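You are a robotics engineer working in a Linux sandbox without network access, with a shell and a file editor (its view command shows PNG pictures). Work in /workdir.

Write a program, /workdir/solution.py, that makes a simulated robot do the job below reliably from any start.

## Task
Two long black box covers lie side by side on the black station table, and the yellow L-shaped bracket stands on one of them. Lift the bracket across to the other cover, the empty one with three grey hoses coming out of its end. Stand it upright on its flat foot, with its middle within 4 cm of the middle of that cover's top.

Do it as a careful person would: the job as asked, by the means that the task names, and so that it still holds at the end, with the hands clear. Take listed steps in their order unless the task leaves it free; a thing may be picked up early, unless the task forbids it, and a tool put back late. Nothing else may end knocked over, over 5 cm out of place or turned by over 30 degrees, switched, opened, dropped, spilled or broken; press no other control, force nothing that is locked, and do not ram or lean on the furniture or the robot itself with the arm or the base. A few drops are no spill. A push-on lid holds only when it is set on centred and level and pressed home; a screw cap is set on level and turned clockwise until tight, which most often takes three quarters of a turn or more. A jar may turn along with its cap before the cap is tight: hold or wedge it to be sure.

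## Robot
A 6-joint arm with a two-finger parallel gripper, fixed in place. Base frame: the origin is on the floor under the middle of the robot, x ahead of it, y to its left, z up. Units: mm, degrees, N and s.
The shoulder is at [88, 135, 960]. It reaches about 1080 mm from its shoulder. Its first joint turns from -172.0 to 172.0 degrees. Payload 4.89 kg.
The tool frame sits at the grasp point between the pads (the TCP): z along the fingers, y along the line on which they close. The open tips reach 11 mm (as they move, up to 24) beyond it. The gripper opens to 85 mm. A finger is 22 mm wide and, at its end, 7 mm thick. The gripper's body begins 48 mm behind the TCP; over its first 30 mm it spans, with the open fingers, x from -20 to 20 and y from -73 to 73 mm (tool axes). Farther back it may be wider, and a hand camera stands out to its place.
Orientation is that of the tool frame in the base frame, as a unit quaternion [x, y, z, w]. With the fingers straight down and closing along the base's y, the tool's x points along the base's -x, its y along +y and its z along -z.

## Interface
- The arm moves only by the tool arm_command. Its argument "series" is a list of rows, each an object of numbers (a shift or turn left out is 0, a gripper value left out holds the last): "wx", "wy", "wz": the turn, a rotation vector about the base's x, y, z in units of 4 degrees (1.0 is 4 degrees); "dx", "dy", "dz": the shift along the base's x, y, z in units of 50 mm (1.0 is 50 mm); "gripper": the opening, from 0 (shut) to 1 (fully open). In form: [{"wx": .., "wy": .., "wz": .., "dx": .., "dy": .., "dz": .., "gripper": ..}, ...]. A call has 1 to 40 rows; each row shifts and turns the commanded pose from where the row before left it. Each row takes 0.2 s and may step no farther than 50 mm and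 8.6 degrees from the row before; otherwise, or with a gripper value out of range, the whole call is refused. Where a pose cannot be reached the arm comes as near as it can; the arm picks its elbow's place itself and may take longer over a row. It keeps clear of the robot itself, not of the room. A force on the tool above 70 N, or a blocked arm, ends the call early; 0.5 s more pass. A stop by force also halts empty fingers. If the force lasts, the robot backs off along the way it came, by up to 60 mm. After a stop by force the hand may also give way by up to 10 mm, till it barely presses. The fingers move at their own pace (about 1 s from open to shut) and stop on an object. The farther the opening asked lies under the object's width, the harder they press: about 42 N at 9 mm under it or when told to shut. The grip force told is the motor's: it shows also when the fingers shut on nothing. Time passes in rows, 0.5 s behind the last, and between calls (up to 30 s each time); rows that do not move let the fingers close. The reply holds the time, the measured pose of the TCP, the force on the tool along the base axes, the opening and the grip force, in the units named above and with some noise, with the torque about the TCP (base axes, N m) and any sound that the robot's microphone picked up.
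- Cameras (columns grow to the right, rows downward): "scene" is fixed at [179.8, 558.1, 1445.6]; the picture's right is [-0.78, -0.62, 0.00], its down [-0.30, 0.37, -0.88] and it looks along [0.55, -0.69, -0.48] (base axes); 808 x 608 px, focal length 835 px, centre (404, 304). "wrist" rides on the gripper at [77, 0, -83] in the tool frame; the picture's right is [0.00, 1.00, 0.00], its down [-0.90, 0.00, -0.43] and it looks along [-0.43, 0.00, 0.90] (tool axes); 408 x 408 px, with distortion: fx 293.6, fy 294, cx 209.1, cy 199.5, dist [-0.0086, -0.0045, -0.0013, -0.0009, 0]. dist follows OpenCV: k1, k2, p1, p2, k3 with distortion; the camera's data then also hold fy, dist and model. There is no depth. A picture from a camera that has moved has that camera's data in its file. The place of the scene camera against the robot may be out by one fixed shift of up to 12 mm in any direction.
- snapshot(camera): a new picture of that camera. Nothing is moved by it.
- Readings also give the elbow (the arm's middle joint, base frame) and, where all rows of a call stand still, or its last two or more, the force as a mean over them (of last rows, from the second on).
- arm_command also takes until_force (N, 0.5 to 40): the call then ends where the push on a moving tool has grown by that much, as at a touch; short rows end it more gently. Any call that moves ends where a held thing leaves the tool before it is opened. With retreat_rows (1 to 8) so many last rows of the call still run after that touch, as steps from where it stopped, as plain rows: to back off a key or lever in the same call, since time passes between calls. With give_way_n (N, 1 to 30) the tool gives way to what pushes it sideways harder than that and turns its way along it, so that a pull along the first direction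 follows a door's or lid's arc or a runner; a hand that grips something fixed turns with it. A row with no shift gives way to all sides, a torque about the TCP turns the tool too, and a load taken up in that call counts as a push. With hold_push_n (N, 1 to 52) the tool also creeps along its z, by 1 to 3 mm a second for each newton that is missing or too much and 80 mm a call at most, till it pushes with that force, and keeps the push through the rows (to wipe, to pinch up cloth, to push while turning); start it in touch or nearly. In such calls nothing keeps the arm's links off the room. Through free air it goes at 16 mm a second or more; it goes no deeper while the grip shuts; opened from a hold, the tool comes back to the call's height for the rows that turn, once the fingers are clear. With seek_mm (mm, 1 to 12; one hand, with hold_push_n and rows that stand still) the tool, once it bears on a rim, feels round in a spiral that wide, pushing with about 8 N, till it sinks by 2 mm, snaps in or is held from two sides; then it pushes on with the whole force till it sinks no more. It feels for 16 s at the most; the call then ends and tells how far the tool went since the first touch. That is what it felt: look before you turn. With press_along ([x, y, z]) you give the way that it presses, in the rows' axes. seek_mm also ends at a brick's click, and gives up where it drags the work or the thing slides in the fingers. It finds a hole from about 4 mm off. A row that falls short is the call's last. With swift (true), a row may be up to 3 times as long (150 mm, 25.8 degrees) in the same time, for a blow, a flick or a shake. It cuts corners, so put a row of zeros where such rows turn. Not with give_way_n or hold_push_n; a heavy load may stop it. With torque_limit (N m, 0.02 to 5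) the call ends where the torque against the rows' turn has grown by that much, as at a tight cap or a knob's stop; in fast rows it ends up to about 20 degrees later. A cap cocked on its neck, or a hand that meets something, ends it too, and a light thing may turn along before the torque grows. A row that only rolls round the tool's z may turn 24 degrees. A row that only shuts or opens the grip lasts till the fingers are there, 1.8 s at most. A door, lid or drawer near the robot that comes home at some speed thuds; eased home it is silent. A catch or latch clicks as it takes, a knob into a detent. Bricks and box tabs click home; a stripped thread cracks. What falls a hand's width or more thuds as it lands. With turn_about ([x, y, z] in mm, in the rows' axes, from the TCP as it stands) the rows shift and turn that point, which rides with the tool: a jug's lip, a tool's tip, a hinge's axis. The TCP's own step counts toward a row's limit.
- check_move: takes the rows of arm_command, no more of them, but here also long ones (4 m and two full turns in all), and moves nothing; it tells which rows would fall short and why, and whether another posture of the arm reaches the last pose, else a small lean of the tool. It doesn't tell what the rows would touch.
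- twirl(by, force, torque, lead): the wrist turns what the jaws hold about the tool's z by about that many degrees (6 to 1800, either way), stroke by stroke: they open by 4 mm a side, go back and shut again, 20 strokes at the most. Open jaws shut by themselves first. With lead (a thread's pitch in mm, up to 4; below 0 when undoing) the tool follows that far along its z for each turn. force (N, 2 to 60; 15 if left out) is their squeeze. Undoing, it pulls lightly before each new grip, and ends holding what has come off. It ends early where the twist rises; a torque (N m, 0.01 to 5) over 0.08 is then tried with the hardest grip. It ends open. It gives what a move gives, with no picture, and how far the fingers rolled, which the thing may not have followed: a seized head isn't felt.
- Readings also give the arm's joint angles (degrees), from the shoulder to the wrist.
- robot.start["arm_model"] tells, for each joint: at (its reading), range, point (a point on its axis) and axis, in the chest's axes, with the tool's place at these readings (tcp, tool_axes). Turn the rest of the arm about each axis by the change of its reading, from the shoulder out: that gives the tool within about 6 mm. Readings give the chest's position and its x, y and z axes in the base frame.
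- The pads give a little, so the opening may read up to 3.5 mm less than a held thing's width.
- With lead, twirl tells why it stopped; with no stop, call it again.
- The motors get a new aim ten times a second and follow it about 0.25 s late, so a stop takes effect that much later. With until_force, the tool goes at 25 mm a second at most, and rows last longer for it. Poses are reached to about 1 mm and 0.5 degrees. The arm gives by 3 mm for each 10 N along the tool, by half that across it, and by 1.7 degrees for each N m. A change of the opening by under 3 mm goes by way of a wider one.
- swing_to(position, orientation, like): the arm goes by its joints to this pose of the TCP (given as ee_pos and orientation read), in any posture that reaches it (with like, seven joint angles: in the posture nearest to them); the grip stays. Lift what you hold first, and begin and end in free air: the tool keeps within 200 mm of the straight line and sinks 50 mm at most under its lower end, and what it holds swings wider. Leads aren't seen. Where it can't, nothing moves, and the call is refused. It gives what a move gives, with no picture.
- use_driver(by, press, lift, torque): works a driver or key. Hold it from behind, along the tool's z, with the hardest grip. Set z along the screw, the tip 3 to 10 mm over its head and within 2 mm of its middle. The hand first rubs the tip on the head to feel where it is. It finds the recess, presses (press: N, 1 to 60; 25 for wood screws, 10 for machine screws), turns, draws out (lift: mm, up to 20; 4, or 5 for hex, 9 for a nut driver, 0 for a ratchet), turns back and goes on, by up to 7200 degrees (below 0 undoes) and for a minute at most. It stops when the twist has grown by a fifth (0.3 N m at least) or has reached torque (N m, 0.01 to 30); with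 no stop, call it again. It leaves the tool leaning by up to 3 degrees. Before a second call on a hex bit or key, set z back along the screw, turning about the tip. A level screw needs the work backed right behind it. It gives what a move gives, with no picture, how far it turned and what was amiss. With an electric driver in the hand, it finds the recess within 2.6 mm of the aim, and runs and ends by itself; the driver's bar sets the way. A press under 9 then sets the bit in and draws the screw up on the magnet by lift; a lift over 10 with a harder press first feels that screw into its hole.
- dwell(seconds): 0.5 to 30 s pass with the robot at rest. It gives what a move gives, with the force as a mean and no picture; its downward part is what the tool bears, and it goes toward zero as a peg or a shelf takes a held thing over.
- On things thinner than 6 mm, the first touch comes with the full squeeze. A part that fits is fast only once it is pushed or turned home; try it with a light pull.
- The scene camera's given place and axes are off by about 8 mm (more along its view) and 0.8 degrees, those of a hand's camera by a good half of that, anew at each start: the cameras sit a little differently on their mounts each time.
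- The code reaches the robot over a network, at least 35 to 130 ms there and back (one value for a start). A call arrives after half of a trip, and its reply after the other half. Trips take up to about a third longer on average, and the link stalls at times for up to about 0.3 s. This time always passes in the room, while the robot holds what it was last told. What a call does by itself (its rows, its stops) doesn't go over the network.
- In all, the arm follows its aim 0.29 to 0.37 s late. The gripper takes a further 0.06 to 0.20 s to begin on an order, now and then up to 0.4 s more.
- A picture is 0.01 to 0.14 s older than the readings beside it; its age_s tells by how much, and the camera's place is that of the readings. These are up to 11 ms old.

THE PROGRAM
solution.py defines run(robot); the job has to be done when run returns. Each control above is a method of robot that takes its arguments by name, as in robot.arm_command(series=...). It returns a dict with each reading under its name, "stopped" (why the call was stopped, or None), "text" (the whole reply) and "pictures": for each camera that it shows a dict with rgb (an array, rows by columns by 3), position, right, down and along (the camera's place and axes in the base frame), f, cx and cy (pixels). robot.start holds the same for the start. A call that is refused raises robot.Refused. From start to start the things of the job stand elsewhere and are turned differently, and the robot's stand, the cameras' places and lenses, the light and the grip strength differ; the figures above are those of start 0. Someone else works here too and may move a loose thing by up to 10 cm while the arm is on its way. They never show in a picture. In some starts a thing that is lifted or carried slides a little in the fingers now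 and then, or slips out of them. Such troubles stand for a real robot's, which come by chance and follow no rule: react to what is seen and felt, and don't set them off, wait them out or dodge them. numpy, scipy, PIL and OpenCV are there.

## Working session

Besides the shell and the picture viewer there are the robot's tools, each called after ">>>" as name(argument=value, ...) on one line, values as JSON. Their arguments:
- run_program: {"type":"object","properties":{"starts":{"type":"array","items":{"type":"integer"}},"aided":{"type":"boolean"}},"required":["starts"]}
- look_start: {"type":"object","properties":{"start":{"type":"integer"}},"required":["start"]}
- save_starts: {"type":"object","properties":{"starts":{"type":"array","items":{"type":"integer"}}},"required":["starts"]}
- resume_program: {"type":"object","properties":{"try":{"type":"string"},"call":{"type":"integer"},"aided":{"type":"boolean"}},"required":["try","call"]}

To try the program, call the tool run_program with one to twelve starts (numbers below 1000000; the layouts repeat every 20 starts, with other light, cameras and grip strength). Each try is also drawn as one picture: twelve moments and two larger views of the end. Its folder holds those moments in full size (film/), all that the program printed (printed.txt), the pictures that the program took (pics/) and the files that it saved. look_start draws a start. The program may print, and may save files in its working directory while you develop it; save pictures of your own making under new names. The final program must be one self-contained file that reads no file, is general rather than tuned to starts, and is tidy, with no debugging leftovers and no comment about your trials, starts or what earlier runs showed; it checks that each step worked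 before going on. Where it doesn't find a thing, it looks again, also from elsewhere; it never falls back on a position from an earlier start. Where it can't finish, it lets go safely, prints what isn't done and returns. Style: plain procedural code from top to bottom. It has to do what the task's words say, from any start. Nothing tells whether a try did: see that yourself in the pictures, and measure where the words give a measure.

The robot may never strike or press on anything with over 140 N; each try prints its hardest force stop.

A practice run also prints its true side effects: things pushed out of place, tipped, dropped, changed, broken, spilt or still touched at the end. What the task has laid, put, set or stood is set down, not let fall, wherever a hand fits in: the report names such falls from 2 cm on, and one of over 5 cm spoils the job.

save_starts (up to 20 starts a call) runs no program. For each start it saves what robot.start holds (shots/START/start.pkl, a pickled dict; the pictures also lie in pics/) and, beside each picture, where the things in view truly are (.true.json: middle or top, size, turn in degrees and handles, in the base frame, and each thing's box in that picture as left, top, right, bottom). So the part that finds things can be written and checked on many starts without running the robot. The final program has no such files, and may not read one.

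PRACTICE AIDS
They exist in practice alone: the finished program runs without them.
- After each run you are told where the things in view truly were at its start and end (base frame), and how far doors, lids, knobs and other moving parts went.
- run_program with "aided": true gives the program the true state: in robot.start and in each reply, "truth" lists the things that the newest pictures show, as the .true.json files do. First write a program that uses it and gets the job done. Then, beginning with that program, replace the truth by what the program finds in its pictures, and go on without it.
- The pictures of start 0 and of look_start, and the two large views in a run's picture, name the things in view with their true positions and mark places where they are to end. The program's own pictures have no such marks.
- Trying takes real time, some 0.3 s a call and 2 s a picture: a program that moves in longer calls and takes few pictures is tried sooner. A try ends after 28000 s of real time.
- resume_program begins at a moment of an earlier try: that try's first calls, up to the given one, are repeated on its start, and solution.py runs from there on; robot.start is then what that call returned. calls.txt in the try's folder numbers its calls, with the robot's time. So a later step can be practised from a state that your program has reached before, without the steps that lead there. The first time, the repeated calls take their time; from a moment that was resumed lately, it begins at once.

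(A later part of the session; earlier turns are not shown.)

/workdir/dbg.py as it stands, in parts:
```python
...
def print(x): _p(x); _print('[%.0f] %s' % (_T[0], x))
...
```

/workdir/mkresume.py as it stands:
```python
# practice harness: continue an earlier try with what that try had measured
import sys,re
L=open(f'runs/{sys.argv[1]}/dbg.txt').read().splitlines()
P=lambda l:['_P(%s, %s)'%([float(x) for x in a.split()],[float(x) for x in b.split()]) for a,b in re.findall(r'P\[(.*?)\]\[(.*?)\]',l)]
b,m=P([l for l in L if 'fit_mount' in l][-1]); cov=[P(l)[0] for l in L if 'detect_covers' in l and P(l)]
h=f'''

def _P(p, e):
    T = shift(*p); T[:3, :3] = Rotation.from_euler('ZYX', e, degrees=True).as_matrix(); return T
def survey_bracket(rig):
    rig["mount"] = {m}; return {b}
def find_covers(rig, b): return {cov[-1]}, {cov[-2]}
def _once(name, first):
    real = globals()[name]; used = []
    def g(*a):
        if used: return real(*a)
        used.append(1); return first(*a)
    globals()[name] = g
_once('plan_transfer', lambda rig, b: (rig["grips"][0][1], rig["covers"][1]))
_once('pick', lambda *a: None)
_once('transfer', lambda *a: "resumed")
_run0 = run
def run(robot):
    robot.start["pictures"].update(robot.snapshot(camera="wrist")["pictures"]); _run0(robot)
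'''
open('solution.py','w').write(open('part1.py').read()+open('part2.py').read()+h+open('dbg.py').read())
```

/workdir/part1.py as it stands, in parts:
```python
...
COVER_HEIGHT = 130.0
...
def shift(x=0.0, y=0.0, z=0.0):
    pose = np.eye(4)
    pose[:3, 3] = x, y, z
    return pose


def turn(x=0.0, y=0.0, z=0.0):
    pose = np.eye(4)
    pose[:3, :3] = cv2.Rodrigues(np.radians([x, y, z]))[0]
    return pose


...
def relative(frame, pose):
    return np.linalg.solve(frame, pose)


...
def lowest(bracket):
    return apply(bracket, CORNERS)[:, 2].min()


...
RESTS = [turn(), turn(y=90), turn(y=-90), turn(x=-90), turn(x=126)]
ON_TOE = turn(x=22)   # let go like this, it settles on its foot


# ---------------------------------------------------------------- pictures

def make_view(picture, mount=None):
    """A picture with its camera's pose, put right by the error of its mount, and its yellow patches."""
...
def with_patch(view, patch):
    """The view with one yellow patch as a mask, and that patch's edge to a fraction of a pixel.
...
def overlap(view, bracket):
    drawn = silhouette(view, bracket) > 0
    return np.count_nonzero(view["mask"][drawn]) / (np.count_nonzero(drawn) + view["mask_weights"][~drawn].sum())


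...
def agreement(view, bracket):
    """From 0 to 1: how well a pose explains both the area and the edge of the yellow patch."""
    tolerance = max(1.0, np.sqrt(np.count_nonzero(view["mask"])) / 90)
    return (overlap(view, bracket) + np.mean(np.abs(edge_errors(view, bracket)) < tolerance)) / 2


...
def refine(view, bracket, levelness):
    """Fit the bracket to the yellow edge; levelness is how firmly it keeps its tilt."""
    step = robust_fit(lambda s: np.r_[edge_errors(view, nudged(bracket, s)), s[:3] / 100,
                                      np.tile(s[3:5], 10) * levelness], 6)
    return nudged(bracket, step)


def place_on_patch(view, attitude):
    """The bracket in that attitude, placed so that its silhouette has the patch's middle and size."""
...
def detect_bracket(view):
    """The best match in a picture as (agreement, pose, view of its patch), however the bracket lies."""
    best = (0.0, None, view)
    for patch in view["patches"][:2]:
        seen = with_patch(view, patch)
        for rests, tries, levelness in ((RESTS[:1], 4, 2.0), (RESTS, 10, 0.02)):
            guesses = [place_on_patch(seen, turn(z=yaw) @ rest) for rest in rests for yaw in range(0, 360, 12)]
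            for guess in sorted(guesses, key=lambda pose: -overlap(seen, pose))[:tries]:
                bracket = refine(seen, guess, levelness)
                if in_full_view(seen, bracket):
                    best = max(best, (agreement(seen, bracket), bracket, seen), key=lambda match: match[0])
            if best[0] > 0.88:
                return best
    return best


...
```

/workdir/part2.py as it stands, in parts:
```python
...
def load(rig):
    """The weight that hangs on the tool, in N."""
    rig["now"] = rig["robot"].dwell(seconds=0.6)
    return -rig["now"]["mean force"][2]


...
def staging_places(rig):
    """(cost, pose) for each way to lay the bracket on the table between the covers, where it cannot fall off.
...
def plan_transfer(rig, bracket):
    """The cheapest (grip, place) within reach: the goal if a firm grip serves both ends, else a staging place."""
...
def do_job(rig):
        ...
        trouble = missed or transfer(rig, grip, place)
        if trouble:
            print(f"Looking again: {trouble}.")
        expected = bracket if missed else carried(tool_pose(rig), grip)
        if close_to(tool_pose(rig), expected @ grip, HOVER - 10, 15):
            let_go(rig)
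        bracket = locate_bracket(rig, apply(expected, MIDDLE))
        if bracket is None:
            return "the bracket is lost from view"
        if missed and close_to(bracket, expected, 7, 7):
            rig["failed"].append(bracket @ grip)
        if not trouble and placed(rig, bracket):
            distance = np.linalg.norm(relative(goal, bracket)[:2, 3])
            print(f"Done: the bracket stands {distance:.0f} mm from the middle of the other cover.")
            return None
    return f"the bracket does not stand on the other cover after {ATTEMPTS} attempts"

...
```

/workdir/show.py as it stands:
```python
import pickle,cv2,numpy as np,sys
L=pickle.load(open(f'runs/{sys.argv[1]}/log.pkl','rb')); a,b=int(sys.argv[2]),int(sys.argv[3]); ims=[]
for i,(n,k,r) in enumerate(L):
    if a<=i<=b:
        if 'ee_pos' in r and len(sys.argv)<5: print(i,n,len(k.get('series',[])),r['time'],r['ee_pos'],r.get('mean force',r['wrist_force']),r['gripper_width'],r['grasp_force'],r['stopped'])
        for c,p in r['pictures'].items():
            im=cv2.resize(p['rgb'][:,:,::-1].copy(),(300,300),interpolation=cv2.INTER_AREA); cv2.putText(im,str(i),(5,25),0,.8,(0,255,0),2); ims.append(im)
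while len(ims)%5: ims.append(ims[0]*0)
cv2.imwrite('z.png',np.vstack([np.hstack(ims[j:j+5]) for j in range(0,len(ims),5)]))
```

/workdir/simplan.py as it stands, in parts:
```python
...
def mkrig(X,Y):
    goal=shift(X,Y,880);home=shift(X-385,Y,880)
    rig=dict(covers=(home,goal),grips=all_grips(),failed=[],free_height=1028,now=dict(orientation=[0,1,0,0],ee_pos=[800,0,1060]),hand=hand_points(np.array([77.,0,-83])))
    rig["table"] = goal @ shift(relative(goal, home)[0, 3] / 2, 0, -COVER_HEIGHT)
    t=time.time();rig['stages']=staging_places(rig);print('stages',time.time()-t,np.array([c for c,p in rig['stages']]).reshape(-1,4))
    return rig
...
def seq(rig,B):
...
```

View /workdir/z.png

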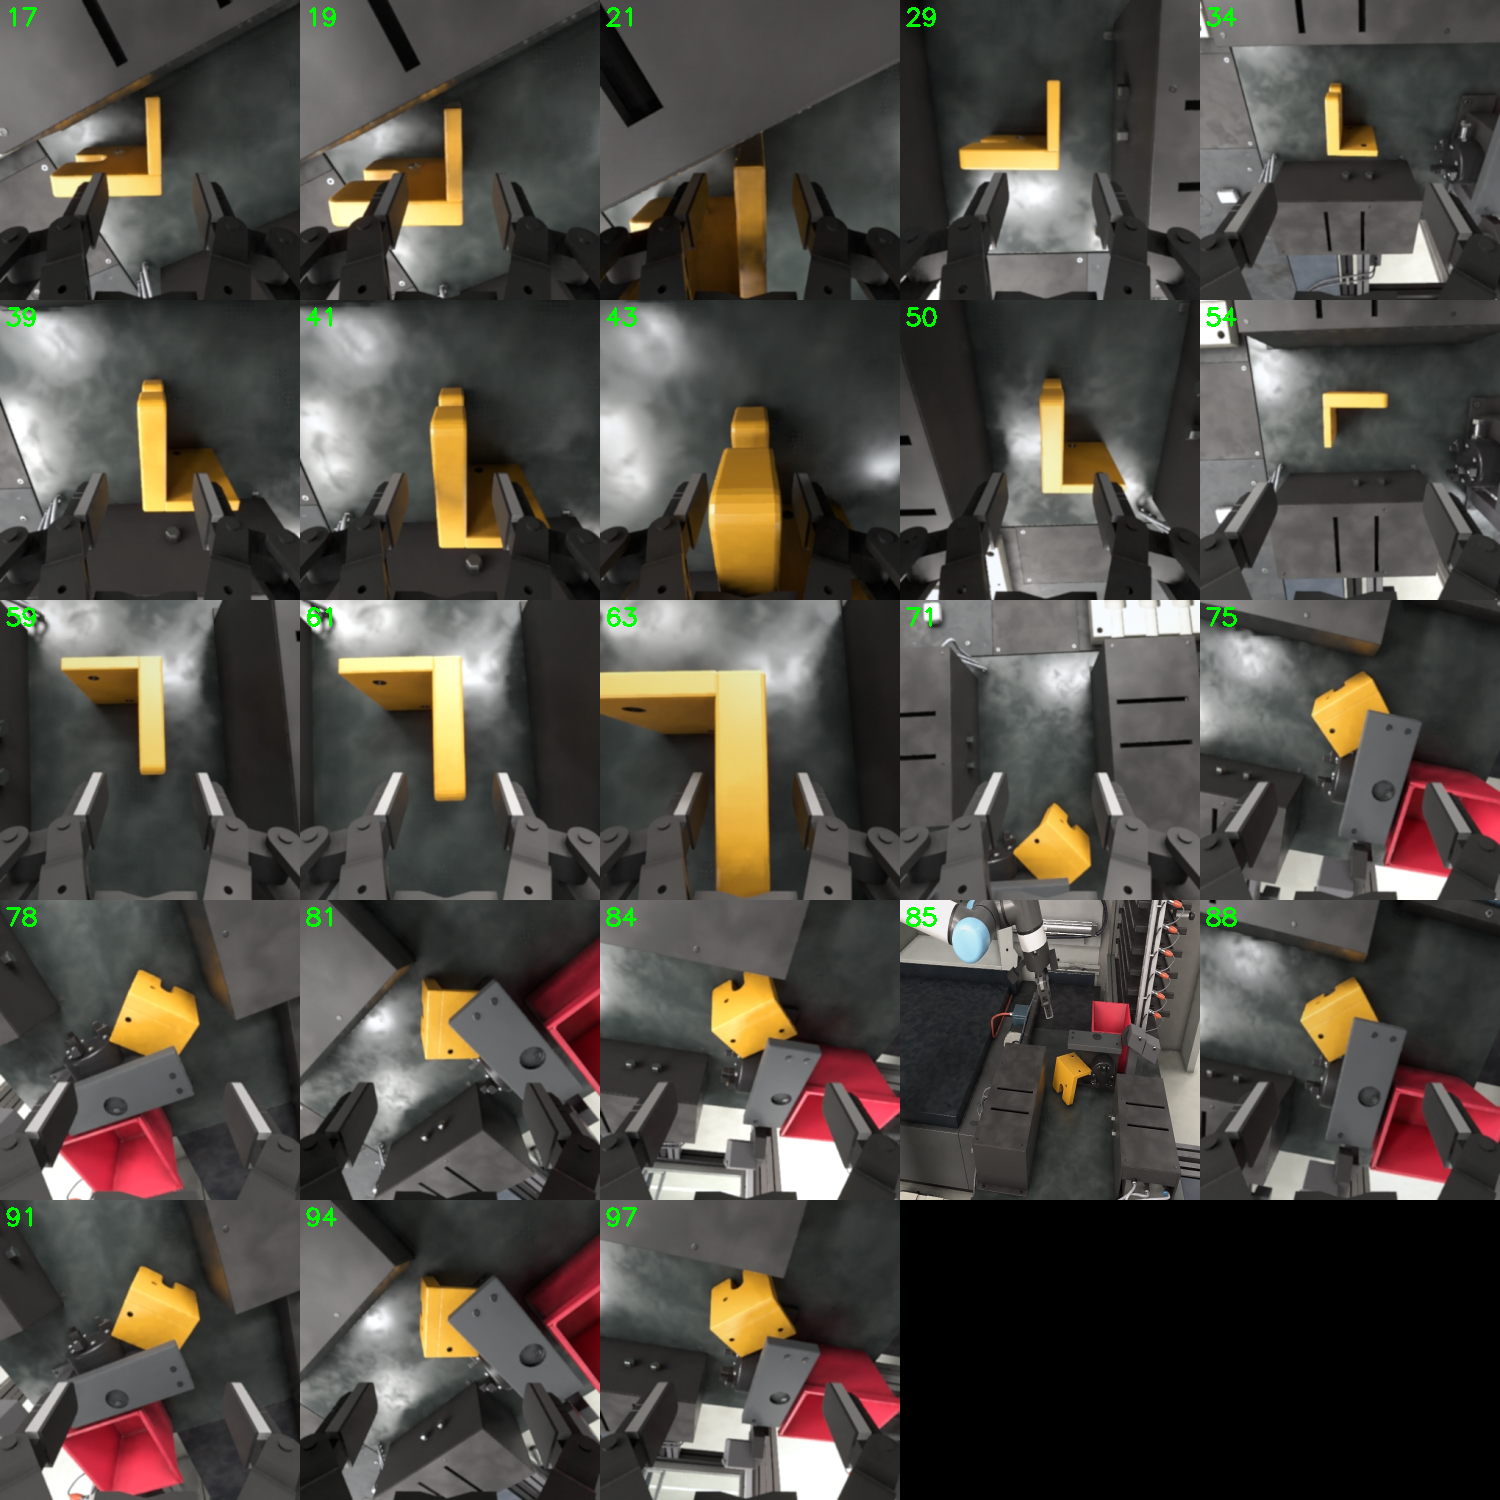

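```bash
cd /workdir && cat > t11.py <<'EOF'
import pickle,sys,warnings,time;warnings.simplefilter('ignore')
exec(open('part1.py').read()+open('part2.py').read())
import re
np.set_printoptions(suppress=True,precision=1)
def _P(p, e):
    T = shift(*p); T[:3, :3] = Rotation.from_euler('ZYX', e, degrees=True).as_matrix(); return T
def f(x): return '%s%s'%(x[:3,3],Rotation.from_matrix(x[:3,:3]).as_euler('ZYX',degrees=True))
D=open('runs/009_start109/dbg.txt').read().splitlines()
P=lambda l:[_P([float(x) for x in a.split()],[float(x) for x in b.split()]) for a,b in re.findall(r'P\[(.*?)\]\[(.*?)\]',l)]
b,m=P([l for l in D if 'fit_mount' in l][-1]); cov=[P(l)[0] for l in D if 'detect_covers' in l and P(l)]
L=pickle.load(open('runs/016_start109/log.pkl','rb'))
LEAN=[turn(x=a) for a in (45,90,170,-45,-135)]+[turn(y=s*45)@turn(x=a) for s in (1,-1) for a in (0,90,180,-90)]
best_pose=None
for i in (71,75,78,81,84,88,91,94,97):
    v=make_view(L[i][2]['pictures']['wrist'],m); seen=with_patch(v,v['patches'][0])
    t=time.time(); s,p,_=detect_bracket(v); t1=time.time()-t
    t=time.time()
    g=[place_on_patch(seen, turn(z=yaw) @ rest) for rest in LEAN for yaw in range(0,360,12)]
    r=[refine(seen,x,0.02) for x in sorted(g,key=lambda x:-overlap(seen,x))[:10]]
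    q=max(r,key=lambda x:agreement(seen,x))
    print(i,'%.2f'%s,f(p),'%.1fs'%t1,'| %.2f'%agreement(seen,q),f(q),'%.1fs'%(time.time()-t))
    if i==78: best_pose=q
pickle.dump((best_pose,cov,m,b),open('t11.pkl','wb'))
EOF
python t11.py; cat simplan.py
```

```text
71 0.65 [803.5 149.5 813. ][136.4   0.1 132.9] 1.0s | 0.89 [831.6 174.6 838.9][-49.1  -0.1 169. ] 1.2s
75 0.66 [805.4 182.5 739. ][-138.7   -7.1  -24. ] 1.9s | 0.78 [825.9 174.7 837.9][-49.2  -0.4 168.3] 1.1s
78 0.74 [799.9 151.7 822. ][130.5   0.1 133.2] 2.0s | 0.91 [826.8 174.8 838.3][-49.3   0.3 168.7] 1.1s
81 0.65 [868.7 112.7 737.5][ 39.9  13.8 -78.2] 1.0s | 0.64 [868.7 112.8 737.7][ 39.8  14.  -78.3] 1.2s
84 0.71 [790.2 145.3 809.7][126.8  -5.7 109.5] 1.1s | 0.85 [829.5 174.7 835.6][-48.8   0.8 168.2] 1.2s
88 0.68 [855.  139.3 805.6][ 40.5  13.7 -88.2] 1.7s | 0.66 [814.  167.9 841.8][ 134.1   16.8 -169.5] 1.0s
91 0.74 [801.4 152.6 822.7][130.5   0.3 135.4] 1.7s | 0.90 [827.2 174.9 838.4][-49.3   0.3 168.7] 1.0s
94 0.64 [821.2 156.7 708.2][-138.9  -11.   -16. ] 0.9s | 0.64 [867.4 112.8 734.7][ 40.4  12.6 -75.7] 1.1s
97 0.70 [789.5 145.5 811.2][126.6  -6.1 110.1] 1.0s | 0.86 [829.5 174.6 835.1][-48.9   0.5 168.3] 1.2s
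import warnings;warnings.simplefilter('ignore')
import time,collections,sys
exec(open('part1.py').read()+open('part2.py').read())
np.set_printoptions(suppress=True,precision=1,linewidth=200)
def ok(T):
    W=T[:3,3]-242*T[:3,2]-[60,0,960]; r=np.hypot(*W[:2]); th=np.arctan2(W[1],W[0])-np.arcsin(134/r)
    n=np.array([-np.sin(th),np.cos(th),0]); a=np.cross(T[:3,2],n); a/=np.linalg.norm(a)
    W1=W-100*a-134*n
    return np.linalg.norm(W1)<815
calls=[0]
def reachable(rig,*poses):
    calls[0]+=1
    assert len(rows_through([shift(700,0,1100)@tool_attitude(55,0),*poses],500,60))<40
    return all(ok(T) for T in poses)
def mkrig(X,Y):
    goal=shift(X,Y,880);home=shift(X-385,Y,880)
    rig=dict(covers=(home,goal),grips=all_grips(),failed=[],free_height=1028,now=dict(orientation=[0,1,0,0],ee_pos=[800,0,1060]),hand=hand_points(np.array([77.,0,-83])))
    rig["table"] = goal @ shift(relative(goal, home)[0, 3] / 2, 0, -COVER_HEIGHT)
    t=time.time();rig['stages']=staging_places(rig);print('stages',time.time()-t,np.array([c for c,p in rig['stages']]).reshape(-1,4))
    return rig
NAMES='UEEBT'
def name(B): return NAMES[int(np.argmax([B[2,:3]@R[2,:3] for R in RESTS]))]
def gname(rig,g): return {0:'p',20:'f',40:'e'}.get([c for c,x in rig['grips'] if x is g][0],'r')
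def seq(rig,B):
    out=name(B)
    for _ in range(7):
        p=plan_transfer(rig,B)
        if p is None: return out+' STUCK'
        bf,ac=carry_route(rig,p[0],B,p[1])
        h=max([lowest(t@np.linalg.inv(p[0])) for t in bf],default=1000)-750
        B=p[1]
        if 10<tilt_of(B)<30: B=shift(*B[:2,3],750)@turn(z=heading_of(B[:,0]))
        if not on_table(rig,B): return out+' -%s%.0f> goal'%(gname(rig,p[0]),180-tilt_of(B@p[0]))
        out+=' -%s%s> %s'%(gname(rig,p[0]),'' if h<45 else '^',name(B))
    return out+' LOOP'
if __name__=='__main__':
  rng=np.random.default_rng(1)
  for X,Y in ((1040,20),(990,-30)):
    rig=mkrig(X,Y); C=collections.Counter(); stuck=[]
    for it in range(int(sys.argv[1])):
        k=rng.integers(5); yaw=rng.uniform(0,360);A=turn(z=yaw)@RESTS[k]@shift(*-MIDDLE); P=apply(A,CORNERS)
        lo,hi=-121-P[:,0].min(),120-P[:,0].max(); x=np.clip(rng.uniform(lo-15,hi+15),lo,hi); y=rng.uniform(-110,110)
        s=seq(rig,rig['table']@shift(x,y,-lowest(A))@A); C[s]+=1
        if 'STUCK' in s: stuck.append((NAMES[k],round(yaw),round(x-lo),round(hi-x)))
    for k in range(5):
        for c in (0,1):
            for yaw in range(10,360,45):
                A=turn(z=yaw)@RESTS[k]@shift(*-MIDDLE); C[['home ','goal '][c]+seq(rig,rig['covers'][c]@shift(0,50,-lowest(A))@A)]+=1
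    for s,n in sorted(C.items()): print(n,s)
    print(sorted(stuck))
```

```bash
cd /workdir && cp part1.py part1_v4.py && cp part2.py part2_v4.py && cat ed.py && python - <<'EOF'
s=open('part1.py').read()
s=s.replace('''ON_TOE = turn(x=22)   # let go like this, it settles on its foot
''','''ON_TOE = turn(x=22)   # let go like this, it settles on its foot
# Attitudes between those, in which it can only lie propped against something.
PROPPED = ([turn(x=roll) for roll in (45, 90, 180, -45, -135)]
           + [turn(y=pitch) @ turn(x=roll) for pitch in (45, -45) for roll in (0, 90, 180, -90)])
''')
s=s.replace("((RESTS[:1], 4, 2.0), (RESTS, 10, 0.02)):","((RESTS[:1], 4, 2.0), (RESTS, 10, 0.02), (PROPPED, 10, 0.02)):")
open('part1.py','w').write(s)
s=open('part2.py').read()
s=s.replace('return "the bracket is lost from view"','return "the pictures do not show how and where the bracket lies"')
open('part2.py','w').write(s)
EOF
cat > t12.py <<'EOF'
import pickle
exec(open('simplan.py').read().split("if __name__")[0])
def f(x): return '%s%s'%(x[:3,3],Rotation.from_matrix(x[:3,:3]).as_euler('ZYX',degrees=True))
q,cov,m,b=pickle.load(open('t11.pkl','rb'))
L=pickle.load(open('runs/016_start109/log.pkl','rb'))
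for i in (71,75,78,81,84,88):
    s,p,_=detect_bracket(make_view(L[i][2]['pictures']['wrist'],m)); print(i,'%.2f'%s,f(p))
rig=mkrig(1040,-30); rig['covers']=(cov[-1],cov[-2]); home,goal=rig['covers']
rig["table"] = goal @ shift(relative(goal, home)[0, 3] / 2, 0, -COVER_HEIGHT); rig['stages']=staging_places(rig)
print(f(relative(rig['table'],q)),lowest(q))
p=plan_transfer(rig,q)
if p: print(f(p[0]),f(p[1]),f(q@p[0])); print(seq(rig,q))
else: print(None)
EOF
python t12.py
```

```text
def rep(s,a,b):
    assert s.count(a)==1,(s.count(a),a); return s.replace(a,b)
def between(s,a,b,new):
    i=s.index(a); j=s.index(b,i); return s[:i]+new+s[j:]
71 0.89 [831.6 174.6 838.9][-49.1  -0.1 169. ]
75 0.78 [825.9 174.7 838. ][-49.2  -0.4 168.4]
78 0.91 [826.8 174.8 838.3][-49.3   0.3 168.7]
81 0.65 [868.7 112.7 737.5][ 39.9  13.8 -78.2]
84 0.85 [829.5 174.7 835.6][-48.8   0.8 168.2]
88 0.68 [855.  139.3 805.6][ 40.5  13.7 -88.2]
stages 0.7293798923492432 [[ 602.9  300.   603.1  300. ]
 [ 998.9  696.1  999.2  696. ]
 [ 998.9  695.8  998.9  696.1]
 [1778.  1434.9 1598.8 1434.9]
 [2235.  3137.8 3140.8    inf]
 [1224.9 1227.9 1225.1 1227.9]]
[-26.5 198.7  89.7][-47.3   0.3 168.7] 748.1028952994591
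None
```

```bash
cd /workdir && nproc && ls runs | tr '\n' ' ' && cat > t13.py <<'EOF'
import os
os.environ['OMP_NUM_THREADS']='1'; os.environ['OPENBLAS_NUM_THREADS']='1'
import pickle,glob,warnings,re;warnings.simplefilter('ignore')
from multiprocessing import Pool
N={};exec(open('part1.py').read(),N)
O={};exec(open('part1_v4.py').read(),O)
import numpy as np,cv2
cv2.setNumThreads(1)
from scipy.spatial.transform import Rotation
np.set_printoptions(suppress=True,precision=0)
def f(x): return 'None' if x is None else '%s%s'%(x[:3,3],Rotation.from_matrix(x[:3,:3]).as_euler('ZYX',degrees=True))
def job(d):
    L=pickle.load(open(d+'/log.pkl','rb')); out=[]; n=0
    times={float(m) for m in re.findall(r'\[([\d.]+)\] detect_bracket',open(d+'/dbg.txt').read())}
    t=0.0
    for i,(name,k,r) in enumerate(L):
        t=r.get('time',t)
        if name!='snapshot' or round(t,1) not in times: continue
        for c,p in r['pictures'].items():
            v=N['make_view'](p); n+=1
            so,po,_=O['detect_bracket'](v)
            if so>0.88: continue
            sn,pn,_=N['detect_bracket'](v)
            if sn>0.6 and (po is None or not N['close_to'](po,pn,8,8)): out.append('%s #%d %s old %.2f %s new %.2f %s'%(d,i,c,so,f(po),sn,f(pn)))
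    return n,out
if __name__=='__main__':
    ds=[os.path.dirname(p) for p in sorted(glob.glob('runs/*/log.pkl')) if os.path.exists(os.path.dirname(p)+'/dbg.txt') and not p.startswith('runs/008')]
    tot=0
    with Pool(os.cpu_count()) as P:
        for n,o in P.imap(job,ds):
            tot+=n
            for l in o: print(l,flush=True)
    print(len(ds),'tries',tot,'pictures')
EOF
timeout 560 python t13.py
```

```text
2
002_start0 002_start9 003_start0 003_start1 003_start2 003_start3 003_start4 003_start5 004_start10 004_start11 004_start12 004_start3 004_start6 004_start7 004_start8 004_start9 005_start13 005_start14 005_start15 005_start16 005_start17 005_start18 005_start19 005_start23 005_start25 005_start30 005_start43 005_start63 006_start0 006_start1 006_start11 006_start13 006_start14 006_start19 006_start2 006_start4 006_start5 006_start7 006_start8 006_start9 007_start14 007_start15 007_start17 007_start18 007_start2 007_start3 007_start35 007_start37 007_start38 007_start8 008_start0 008_start1 008_start10 008_start12 008_start14 008_start16 008_start17 008_start2 008_start4 008_start5 008_start6 008_start8 009_start100 009_start101 009_start102 009_start103 009_start104 009_start105 009_start106 009_start107 009_start108 009_start109 009_start110 009_start111 010_start109 011_start112 011_start113 011_start114 011_start115 011_start116 011_start117 011_start118 011_start119 011_start123 011_start126 011_start127 011_start129 012_start2000 012_start2001 012_start2002 012_start2003 012_start2004 012_start2005 012_start2006 012_start2007 012_start2008 012_start2009 013_start2009 014_start2008 015_start109 016_start109 runs/006_start14 #145 wrist old 0.00 None new 0.65 [841.  63. 757.][-179.   -5. -127.]
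runs/006_start7 #69 wrist old 0.85 [900. 130. 821.][ -5.   0. 140.] new 1.00 [898. 106. 839.][ -5.  -0. 163.]
runs/007_start18 #46 wrist old 0.70 [805. -32. 708.][71. 10. 94.] new 0.71 [838. -84. 702.][157.  53.  85.]
runs/009_start109 #219 wrist old 0.60 [841. -77. 698.][179. -15.  89.] new 0.66 [851. -85. 769.][  72.  -75. -159.]
runs/011_start126 #27 wrist old 0.00 None new 0.69 [634. -12. 877.][175.  -4.  42.]
runs/011_start126 #28 wrist old 0.00 None new 0.69 [632. -12. 878.][172.  -6.  43.]
runs/016_start109 #71 wrist old 0.65 [800. 147. 808.][137.  -0. 134.] new 0.89 [828. 173. 834.][-48.   0. 168.]
runs/016_start109 #75 wrist old 0.65 [860. 136. 783.][-133.   11.  119.] new 0.78 [826. 174. 834.][-48.   0. 168.]
runs/016_start109 #78 wrist old 0.74 [801. 152. 818.][132.  -0. 134.] new 0.91 [828. 175. 834.][-48.   0. 168.]
runs/016_start109 #88 wrist old 0.68 [856. 139. 800.][ 42.  14. -88.] new 0.77 [826. 174. 833.][-48.  -0. 168.]
runs/016_start109 #91 wrist old 0.74 [803. 152. 819.][132.   0. 136.] new 0.90 [828. 175. 834.][-48.   0. 168.]
70 tries 723 pictures
```

```bash
cd /workdir && python mkresume.py 009_start108
```

```text
(no output)
```

>>> resume_program(try="009_start108", call=36)

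```text
start 108: the program ran to its end; ended at 322 s after 139 calls; force stops 0; side effects: none; picture: runs/017_start108/film.png
truly, at the start (base frame, mm): yellow bracket middle [597.0, 88.0, 928.0], turned 27.0 degrees; right black cover top [990.0, -30.0, 880.0], turned 0.0 degrees; steel spigot middle [331.0, -410.0, 783.0], turned 0.0 degrees; brass spigot middle [403.0, -410.0, 783.0], turned 0.0 degrees; hand brush middle [241.0, -520.0, 789.0], turned 90.0 degrees; steel spigot middle [331.0, -478.0, 783.0], turned 0.0 degrees; brass spigot middle [475.0, -410.0, 783.0], turned 0.0 degrees; steel spigot middle [403.0, -478.0, 783.0], turned 0.0 degrees; parts pallet middle [475.0, -378.0, 765.0], turned 0.0 degrees; steel spigot middle [475.0, -478.0, 783.0], turned 0.0 degrees
truly, at the end (base frame, mm): yellow bracket middle [988.0, -32.0, 928.0], turned -180.0 degrees; right black cover top [990.0, -30.0, 880.0], turned 0.0 degrees; top chuck jaw middle [880.0, 151.0, 849.0], slid to 0.0 (shut 0.0, open 12.0); left chuck jaw middle [854.0, 151.0, 804.0], slid to 0.0 (shut 0.0, open 12.0); right chuck jaw middle [907.0, 151.0, 804.0], slid to 0.0 (shut 0.0, open 12.0)
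truly, parts that move: top chuck jaw slides from 0 (shut) to 12 (open) mm: 0 at the start, 0 to 0 on the way, 0 at the end; left chuck jaw slides from 0 (shut) to 12 (open) mm: 0 at the start, 0 to 0 on the way, 0 at the end; right chuck jaw slides from 0 (shut) to 12 (open) mm: 0 at the start, 0 to 0 on the way, 0 at the end
[0] Looking again: resumed.
solution.py:935: UserWarning: Gimbal lock detected. Setting third angle to zero since it is not possible to uniquely determine all angles.
  r = f(*a, **k); _p('  [%.1f] %s -> %s' % (_T[0], n, _f(r))); return r
[139] Looking again: the bracket does not show where it was.
[321] Done: the bracket stands 2 mm from the middle of the other cover.
```

```bash
cd /workdir && cut -c1-200 runs/017_start108/dbg.txt | grep -v "shows -> True"; python show.py 017_start108 1 40 q; python mkresume.py 005_start15
```

```text
  [0.0] plan_transfer -> (P[ 0. 31. 51.][180.   0. 180.], P[992.  -31.3 880.3][0. 0. 0.])
  [0.0] pick -> None
  [0.0] transfer -> resumed
Looking again: resumed.
  [48.6] detect_bracket -> (0.00, None, .)
  [54.5] detect_bracket -> (0.97, P[750.7  16.3 788.6][  9.9  -0.7 -90.6], .)
  [59.6] detect_bracket -> (0.96, P[751.3  16.  789.5][ 10.   -0.2 -90.3], .)
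  [59.6] locate_bracket -> P[750.7  16.3 788.6][  9.9  -0.7 -90.6]
  [59.6] plan_transfer -> (P[ 0.4 -6.9  5. ][-155.    0.   90.], P[847.  -31.3 791.3][ 90.   0. -90.])
  [82.1] pick -> None
  [96.2] load -> 6.44
  [96.2] detect_grip -> P[ 0.2 -4.8  5.3][-155.8    0.1   89.6]
  [101.8] #31 arm_command stopped in row 7: the force on the tool changed by as much as was asked; the commanded pos [841.7, -30.4, 797.2] w=10.9 F=[-0.7, 0.1, -5.9] {}
  [102.9] load -> 5.54
  [105.3] load -> 1.38
  [107.7] load -> -2.55
  [107.7] set_down -> None
  [107.7] transfer -> None
  [108.9] load -> -2.91
  [113.8] detect_bracket -> (0.92, P[846.9 -31.2 789.3][ 90.    0.1 -89.4], .)
  [123.2] detect_bracket -> (1.00, P[847.6 -31.3 789.3][ 89.8   0.  -89.3], .)
  [123.2] locate_bracket -> P[847.6 -31.3 789.3][ 89.8   0.  -89.3]
  [123.2] plan_transfer -> (P[ 10.7 -16.7   5. ][-135.    0.   90.], P[847.  -31.3 800.3][  0. -90.   0.])
  [139.2] shows -> False
  [139.2] pick -> the bracket does not show where it was
Looking again: the bracket does not show where it was.
  [139.2] detect_bracket -> (0.92, P[ 823.9 -113.2  789.7][ 80.6  -0.4 -89.3], .)
  [149.6] detect_bracket -> (1.00, P[ 825.4 -111.3  787.9][ 80.8   0.1 -88.9], .)
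  [149.6] locate_bracket -> P[ 825.4 -111.3  787.9][ 80.8   0.1 -88.9]
  [149.6] plan_transfer -> (P[ 10.7 -16.7   5. ][ 45.   0. -90.], P[847.  -31.3 800.3][  0. -90.   0.])
  [174.8] pick -> None
  [188.4] load -> 6.09
  [188.4] detect_grip -> P[  7.5 -12.    6.8][ 45.7  -0.3 -89.3]
  [193.6] #71 arm_command stopped in row 7: the force on the tool changed by as much as was asked; the commanded pos [840.8, -43.2, 809.4] w=10.9 F=[-0.1, 0.1, -3.3] {}
  [194.8] load -> 3.65
  [197.2] load -> 1.02
  [197.2] set_down -> None
  [197.2] transfer -> None
  [198.3] load -> 0.90
  [203.1] detect_bracket -> (1.00, P[846.6 -29.2 800.3][-70.4 -89.3  70.8], .)
  [212.9] detect_bracket -> (0.99, P[845.9 -29.2 799.8][ 98.4 -89.6 -98. ], .)
  [212.9] locate_bracket -> P[846.6 -29.2 800.3][-70.4 -89.3  70.8]
  [212.9] plan_transfer -> (P[ 5. 31. 52.][  0. -90.   0.], P[799.   16.7 800.3][ 90. -90.   0.])
  [233.8] pick -> None
  [242.0] load -> 6.46
  [242.0] detect_grip -> P[ 3.8 31.7 49.4][-122.5  -89.3  122.2]
  [246.2] #98 arm_command stopped in row 6: the force on the tool changed by as much as was asked; the commanded pos [768.1, -31.3, 805.8] w=20.7 F=[-0.4, 0.5, -5.3] {}
  [247.3] load -> 5.33
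  [249.7] load -> 0.94
  [249.7] set_down -> None
  [249.7] transfer -> None
  [250.9] load -> 0.70
  [255.4] detect_bracket -> (0.86, P[798.6  18.  801.2][ -94.7  -89.7 -174.5], .)
  [265.8] detect_bracket -> (1.00, P[798.8  18.6 800.4][ 21.7 -89.6  69. ], .)
  [265.8] locate_bracket -> P[798.8  18.6 800.4][ 21.7 -89.6  69. ]
  [265.8] plan_transfer -> (P[17.  31.  61.8][  0.  60. 180.], P[992.  -31.3 880.3][180.   0.   0.])
  [288.9] pick -> None
  [292.1] load -> 6.08
  [295.9] load -> 6.30
  [295.9] detect_grip -> P[18.3 32.7 60.5][ -0.2  60.5 179.2]
  [302.3] detect_grip -> P[17.2 31.2 63. ][  -0.2   64.4 -179.5]
  [306.8] #129 arm_command stopped in row 7: the force on the tool changed by as much as was asked; the commanded pos [971.7, -63.3, 945.5] w=20.2 F=[-0.3, -0.1, -3.2] {}
  [308.0] load -> 2.65
  [310.4] load -> -1.22
  [310.4] set_down -> None
  [310.4] transfer -> None
  [311.5] load -> -1.29
  [316.5] detect_bracket -> (0.99, P[990.1 -32.5 880.6][180.   -0.1  -0. ], .)
  [316.5] locate_bracket -> P[990.1 -32.5 880.6][180.   -0.1  -0. ]
Done: the bracket stands 2 mm from the middle of the other cover.
```

View /workdir/z.png

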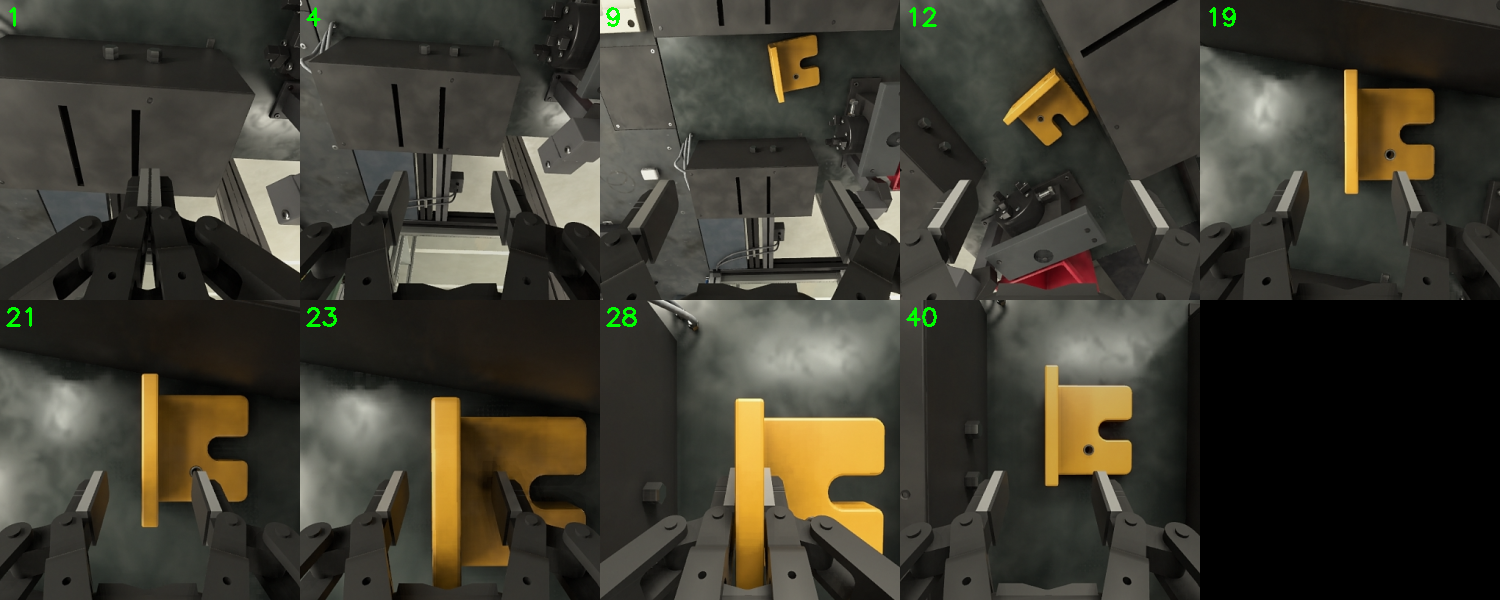

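>>> resume_program(try="005_start15", call=36)

```text
start 15: the program ran to its end; ended at 430 s after 190 calls; force stops 0; side effects: none; picture: runs/018_start15/film.png
truly, at the start (base frame, mm): yellow bracket middle [638.0, 140.0, 928.0], turned -79.0 degrees; right black cover top [990.0, -30.0, 880.0], turned 0.0 degrees
truly, at the end (base frame, mm): yellow bracket middle [998.0, -31.0, 928.0], turned 0.0 degrees; right black cover top [990.0, -30.0, 880.0], turned 0.0 degrees; top chuck jaw middle [880.0, 151.0, 849.0], slid to 0.0 (shut 0.0, open 12.0); left chuck jaw middle [854.0, 151.0, 804.0], slid to 0.0 (shut 0.0, open 12.0); right chuck jaw middle [907.0, 151.0, 804.0], slid to 0.0 (shut 0.0, open 12.0)
truly, parts that move: top chuck jaw slides from 0 (shut) to 12 (open) mm: 0 at the start, 0 to 0 on the way, 0 at the end; left chuck jaw slides from 0 (shut) to 12 (open) mm: 0 at the start, 0 to 0 on the way, 0 at the end; right chuck jaw slides from 0 (shut) to 12 (open) mm: 0 at the start, 0 to 0 on the way, 0 at the end
[0] Looking again: resumed.
[102] Looking again: the fingers do not bear the bracket after the lift.
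solution.py:935: UserWarning: Gimbal lock detected. Setting third angle to zero since it is not possible to uniquely determine all angles.
  r = f(*a, **k); _p('  [%.1f] %s -> %s' % (_T[0], n, _f(r))); return r
[199] Looking again: the lift was stopped.
[301] Looking again: the lift was stopped.
[429] Done: the bracket stands 1 mm from the middle of the other cover.
```

```bash
cd /workdir && cat part1.py part2.py > solution.py; cut -c1-200 runs/018_start15/dbg.txt | grep -v "shows -> True"
```

```text
  [0.0] plan_transfer -> (P[ 0. 31. 51.][180.   0. 180.], P[995.4 -27.7 882.2][0. 0. 0.])
  [0.0] pick -> None
  [0.0] transfer -> resumed
Looking again: resumed.
  [50.5] detect_bracket -> (0.00, None, .)
  [58.6] detect_bracket -> (0.97, P[814.8 -66.9 794.5][-176.9    0.5  -89.8], .)
  [63.9] detect_bracket -> (1.00, P[816.2 -66.4 794.3][-176.7   -0.1  -89.3], .)
  [63.9] locate_bracket -> P[816.2 -66.4 794.3][-176.7   -0.1  -89.3]
  [63.9] plan_transfer -> (P[31. 14. 86.][-90.  45. 180.], P[802.9 -27.7 752.2][0. 0. 0.])
  [91.1] pick -> None
  [100.2] #23 arm_command stopped in row 40: the held thing left the tool; the commanded pose is now the measured on [819.4, -75.1, 836.7] w=0.0 F=[0.6, 0.7, -0.2] {}
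  [101.5] load -> 0.01
  [101.5] transfer -> the fingers do not bear the bracket after the lift
Looking again: the fingers do not bear the bracket after the lift.
  [105.9] detect_bracket -> (1.00, P[785.5 -15.8 793.8][-143.7   -0.7  -89.7], .)
  [113.8] detect_bracket -> (0.99, P[784.  -16.3 793.5][-143.8   -0.6  -89.2], .)
  [113.8] locate_bracket -> P[785.5 -15.8 793.8][-143.7   -0.7  -89.7]
  [113.8] plan_transfer -> (P[-0. -7.  5.][  0.   0. -90.], P[754.9 -27.7 793.2][-90.   0. -90.])
  [136.4] pick -> None
  [143.8] load -> 6.30
  [143.8] detect_grip -> P[-2.2 -5.7  6.6][ -0.1  -1.  -89.7]
  [147.8] #47 arm_command stopped in row 6: the force on the tool changed by as much as was asked; the commanded pos [761.6, -26.0, 801.2] w=10.7 F=[0.5, 1.3, -4.5] {}
  [149.0] load -> 5.03
  [151.5] load -> 0.91
  [151.5] set_down -> None
  [151.5] transfer -> None
  [152.7] load -> 0.80
  [158.0] detect_bracket -> (1.00, P[754.5 -28.7 794.5][-89.7  -0.2 -89.7], .)
  [167.1] detect_bracket -> (0.99, P[756.7 -26.8 792.4][-89.6  -0.7 -89.2], .)
  [167.1] locate_bracket -> P[754.5 -28.7 794.5][-89.7  -0.2 -89.7]
  [167.1] plan_transfer -> (P[ 10.7 -16.7   5. ][ 45.   0. -90.], P[754.9 -27.7 802.2][180. -90.   0.])
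  [192.0] pick -> None
  [199.1] transfer -> the lift was stopped
Looking again: the lift was stopped.
  [200.4] load -> -12.08
  [205.4] detect_bracket -> (0.94, P[754.7 -52.3 792.1][-90.9  -0.  -88.4], .)
  [214.7] detect_bracket -> (0.99, P[756.2 -51.6 792. ][-91.3  -0.8 -89.2], .)
  [214.7] locate_bracket -> P[756.2 -51.6 792. ][-91.3  -0.8 -89.2]
  [214.7] plan_transfer -> (P[-10.7 -16.7   5. ][-45.  -0. -90.], P[754.9 -27.7 802.2][ 0. 90.  0.])
  [239.3] pick -> None
  [248.9] load -> 6.24
  [248.9] detect_grip -> P[-10.3 -17.4   6.5][-46.   -1.1 -90. ]
  [253.1] #93 arm_command stopped in row 7: the force on the tool changed by as much as was asked; the commanded pos [761.9, -45.6, 813.0] w=10.5 F=[0.6, -0.1, -3.5] {}
  [254.3] load -> 3.43
  [256.8] load -> 0.28
  [256.8] set_down -> None
  [256.8] transfer -> None
  [258.1] load -> 0.45
  [263.1] detect_bracket -> (0.95, P[755.5 -27.3 801.7][129.   89.3 129. ], .)
  [272.9] detect_bracket -> (0.98, P[757.6 -25.8 804. ][-29.6  88.2 -29.6], .)
  [272.9] locate_bracket -> P[757.6 -25.8 804. ][-29.6  88.2 -29.6]
  [272.9] plan_transfer -> (P[-5. 31. 52.][ 0. 90.  0.], P[802.9  20.3 802.2][-90.  90.   0.])
  [295.3] pick -> None
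  [300.6] #117 arm_command stopped in row 23: the force on the tool changed by as much as was asked; the commanded po [830.9, -14.3, 831.8] w=19.8 F=[1.3, -0.2, 1.4] {}
  [300.6] transfer -> the lift was stopped
Looking again: the lift was stopped.
  [301.8] load -> -1.06
  [306.1] detect_bracket -> (0.97, P[779.6  18.1 803. ][33.2 87.4 90.9], .)
  [314.5] detect_bracket -> (0.99, P[777.1  16.  803.4][-70.2  89.1 -11.8], .)
  [314.5] locate_bracket -> P[777.1  16.  803.4][-70.2  89.1 -11.8]
  [314.5] plan_transfer -> (P[-5. 31. 52.][ 0. 90.  0.], P[802.9  20.3 802.2][-90.  90.   0.])
  [337.4] pick -> None
  [342.6] load -> 6.29
  [342.6] detect_grip -> P[-6.  28.6 52.2][-36.3  88.4 -36.8]
  [346.3] #141 arm_command stopped in row 6: the force on the tool changed by as much as was asked; the commanded pos [831.8, -31.4, 809.6] w=19.8 F=[-0.1, -0.3, -4.9] {}
  [347.5] load -> 5.35
  [350.0] load -> 1.21
  [352.6] load -> -2.71
  [352.6] set_down -> None
  [352.6] transfer -> None
  [353.8] load -> -3.31
  [358.2] detect_bracket -> (0.94, P[803.4  20.9 804.4][-13.2  88.7  76.8], .)
  [367.9] detect_bracket -> (1.00, P[800.5  19.8 804. ][-90.3  89.2  -0.1], .)
  [367.9] locate_bracket -> P[800.5  19.8 804. ][-90.3  89.2  -0.1]
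  [367.9] plan_transfer -> (P[-17.   31.   61.8][180.  60. 180.], P[995.4 -27.7 882.2][0. 0. 0.])
  [392.6] pick -> None
  [395.9] load -> 6.17
  [399.9] load -> 6.44
  [399.9] detect_grip -> P[-18.3  28.3  60.5][-177.8   61.  -177.9]
  [406.4] detect_grip -> P[-19.6  27.7  58.1][-178.2   60.9 -177.9]
  [411.4] #178 arm_command stopped in row 8: the force on the tool changed by as much as was asked; the commanded pos [976.2, -0.2, 941.6] w=19.8 F=[0.1, -0.1, -3.1] {}
  [412.6] load -> 3.50
  [415.2] load -> 1.45
  [417.7] load -> -2.77
  [417.7] set_down -> None
  [417.7] transfer -> None
  [418.9] load -> -3.48
  [424.0] detect_bracket -> (0.99, P[996.7 -27.6 881.7][-0.7  0.   0.8], .)
  [424.0] locate_bracket -> P[996.7 -27.6 881.7][-0.7  0.   0.8]
Done: the bracket stands 1 mm from the middle of the other cover.
```

View /workdir/runs/018_start15/film.png

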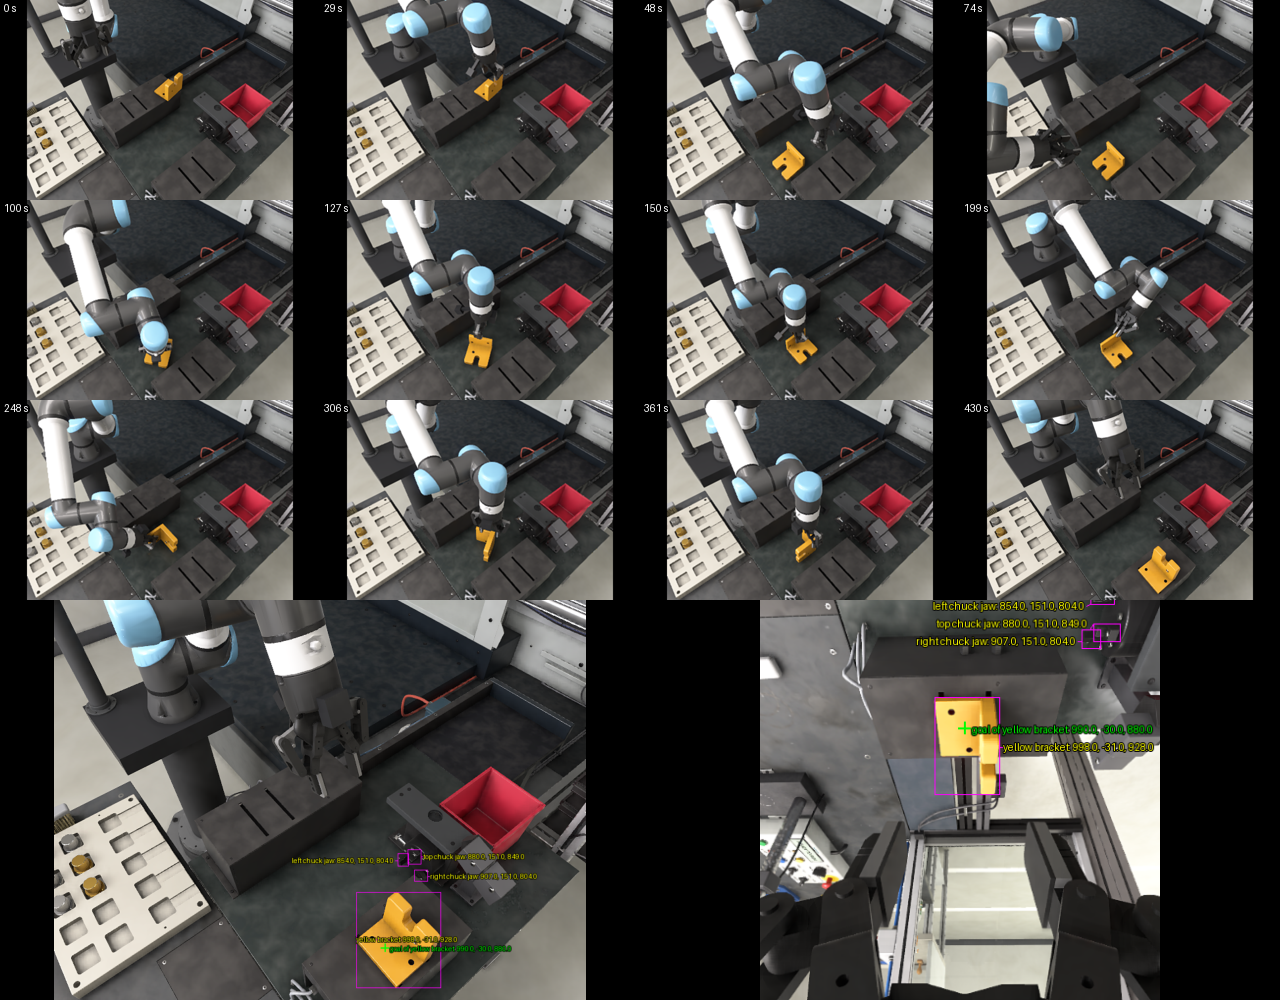

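```bash
cd /workdir && cat part1.py part2.py > solution.py && python - <<'EOF'
import ast,builtins,re
src=open('solution.py').read(); t=ast.parse(src)
top=set()
for n in t.body:
    if isinstance(n,ast.FunctionDef): top.add(n.name)
    elif isinstance(n,ast.Assign): top|={x.id for x in n.targets}
    elif isinstance(n,(ast.Import,ast.ImportFrom)): top|={a.asname or a.name for a in n.names}
loads={n.id for n in ast.walk(t) if isinstance(n,ast.Name) and isinstance(n.ctx,ast.Load)}
print('unused top',top-loads)
for f in [n for n in t.body if isinstance(n,ast.FunctionDef)]:
    st={n.id for n in ast.walk(f) if isinstance(n,ast.Name) and isinstance(n.ctx,ast.Store)}|{n.arg for n in ast.walk(f) if isinstance(n,ast.arg)}|{n.name for n in ast.walk(f) if isinstance(n,ast.FunctionDef) and n is not f}|{n.name for n in ast.walk(f) if isinstance(n,ast.ExceptHandler) and n.name}
    ld={n.id for n in ast.walk(f) if isinstance(n,ast.Name) and isinstance(n.ctx,ast.Load)}
    u=st-ld-{'_'}; d=ld-st-top-set(dir(builtins))
    if u or d: print(f.name,'unused',u,'undefined',d)
print('max line',max(map(len,src.splitlines())),'lines',len(src.splitlines()),re.findall(r'open\(|pickle|truth|DEBUG',src))
EOF
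```

```text
unused top {'run'}
max line 118 lines 895 []
```

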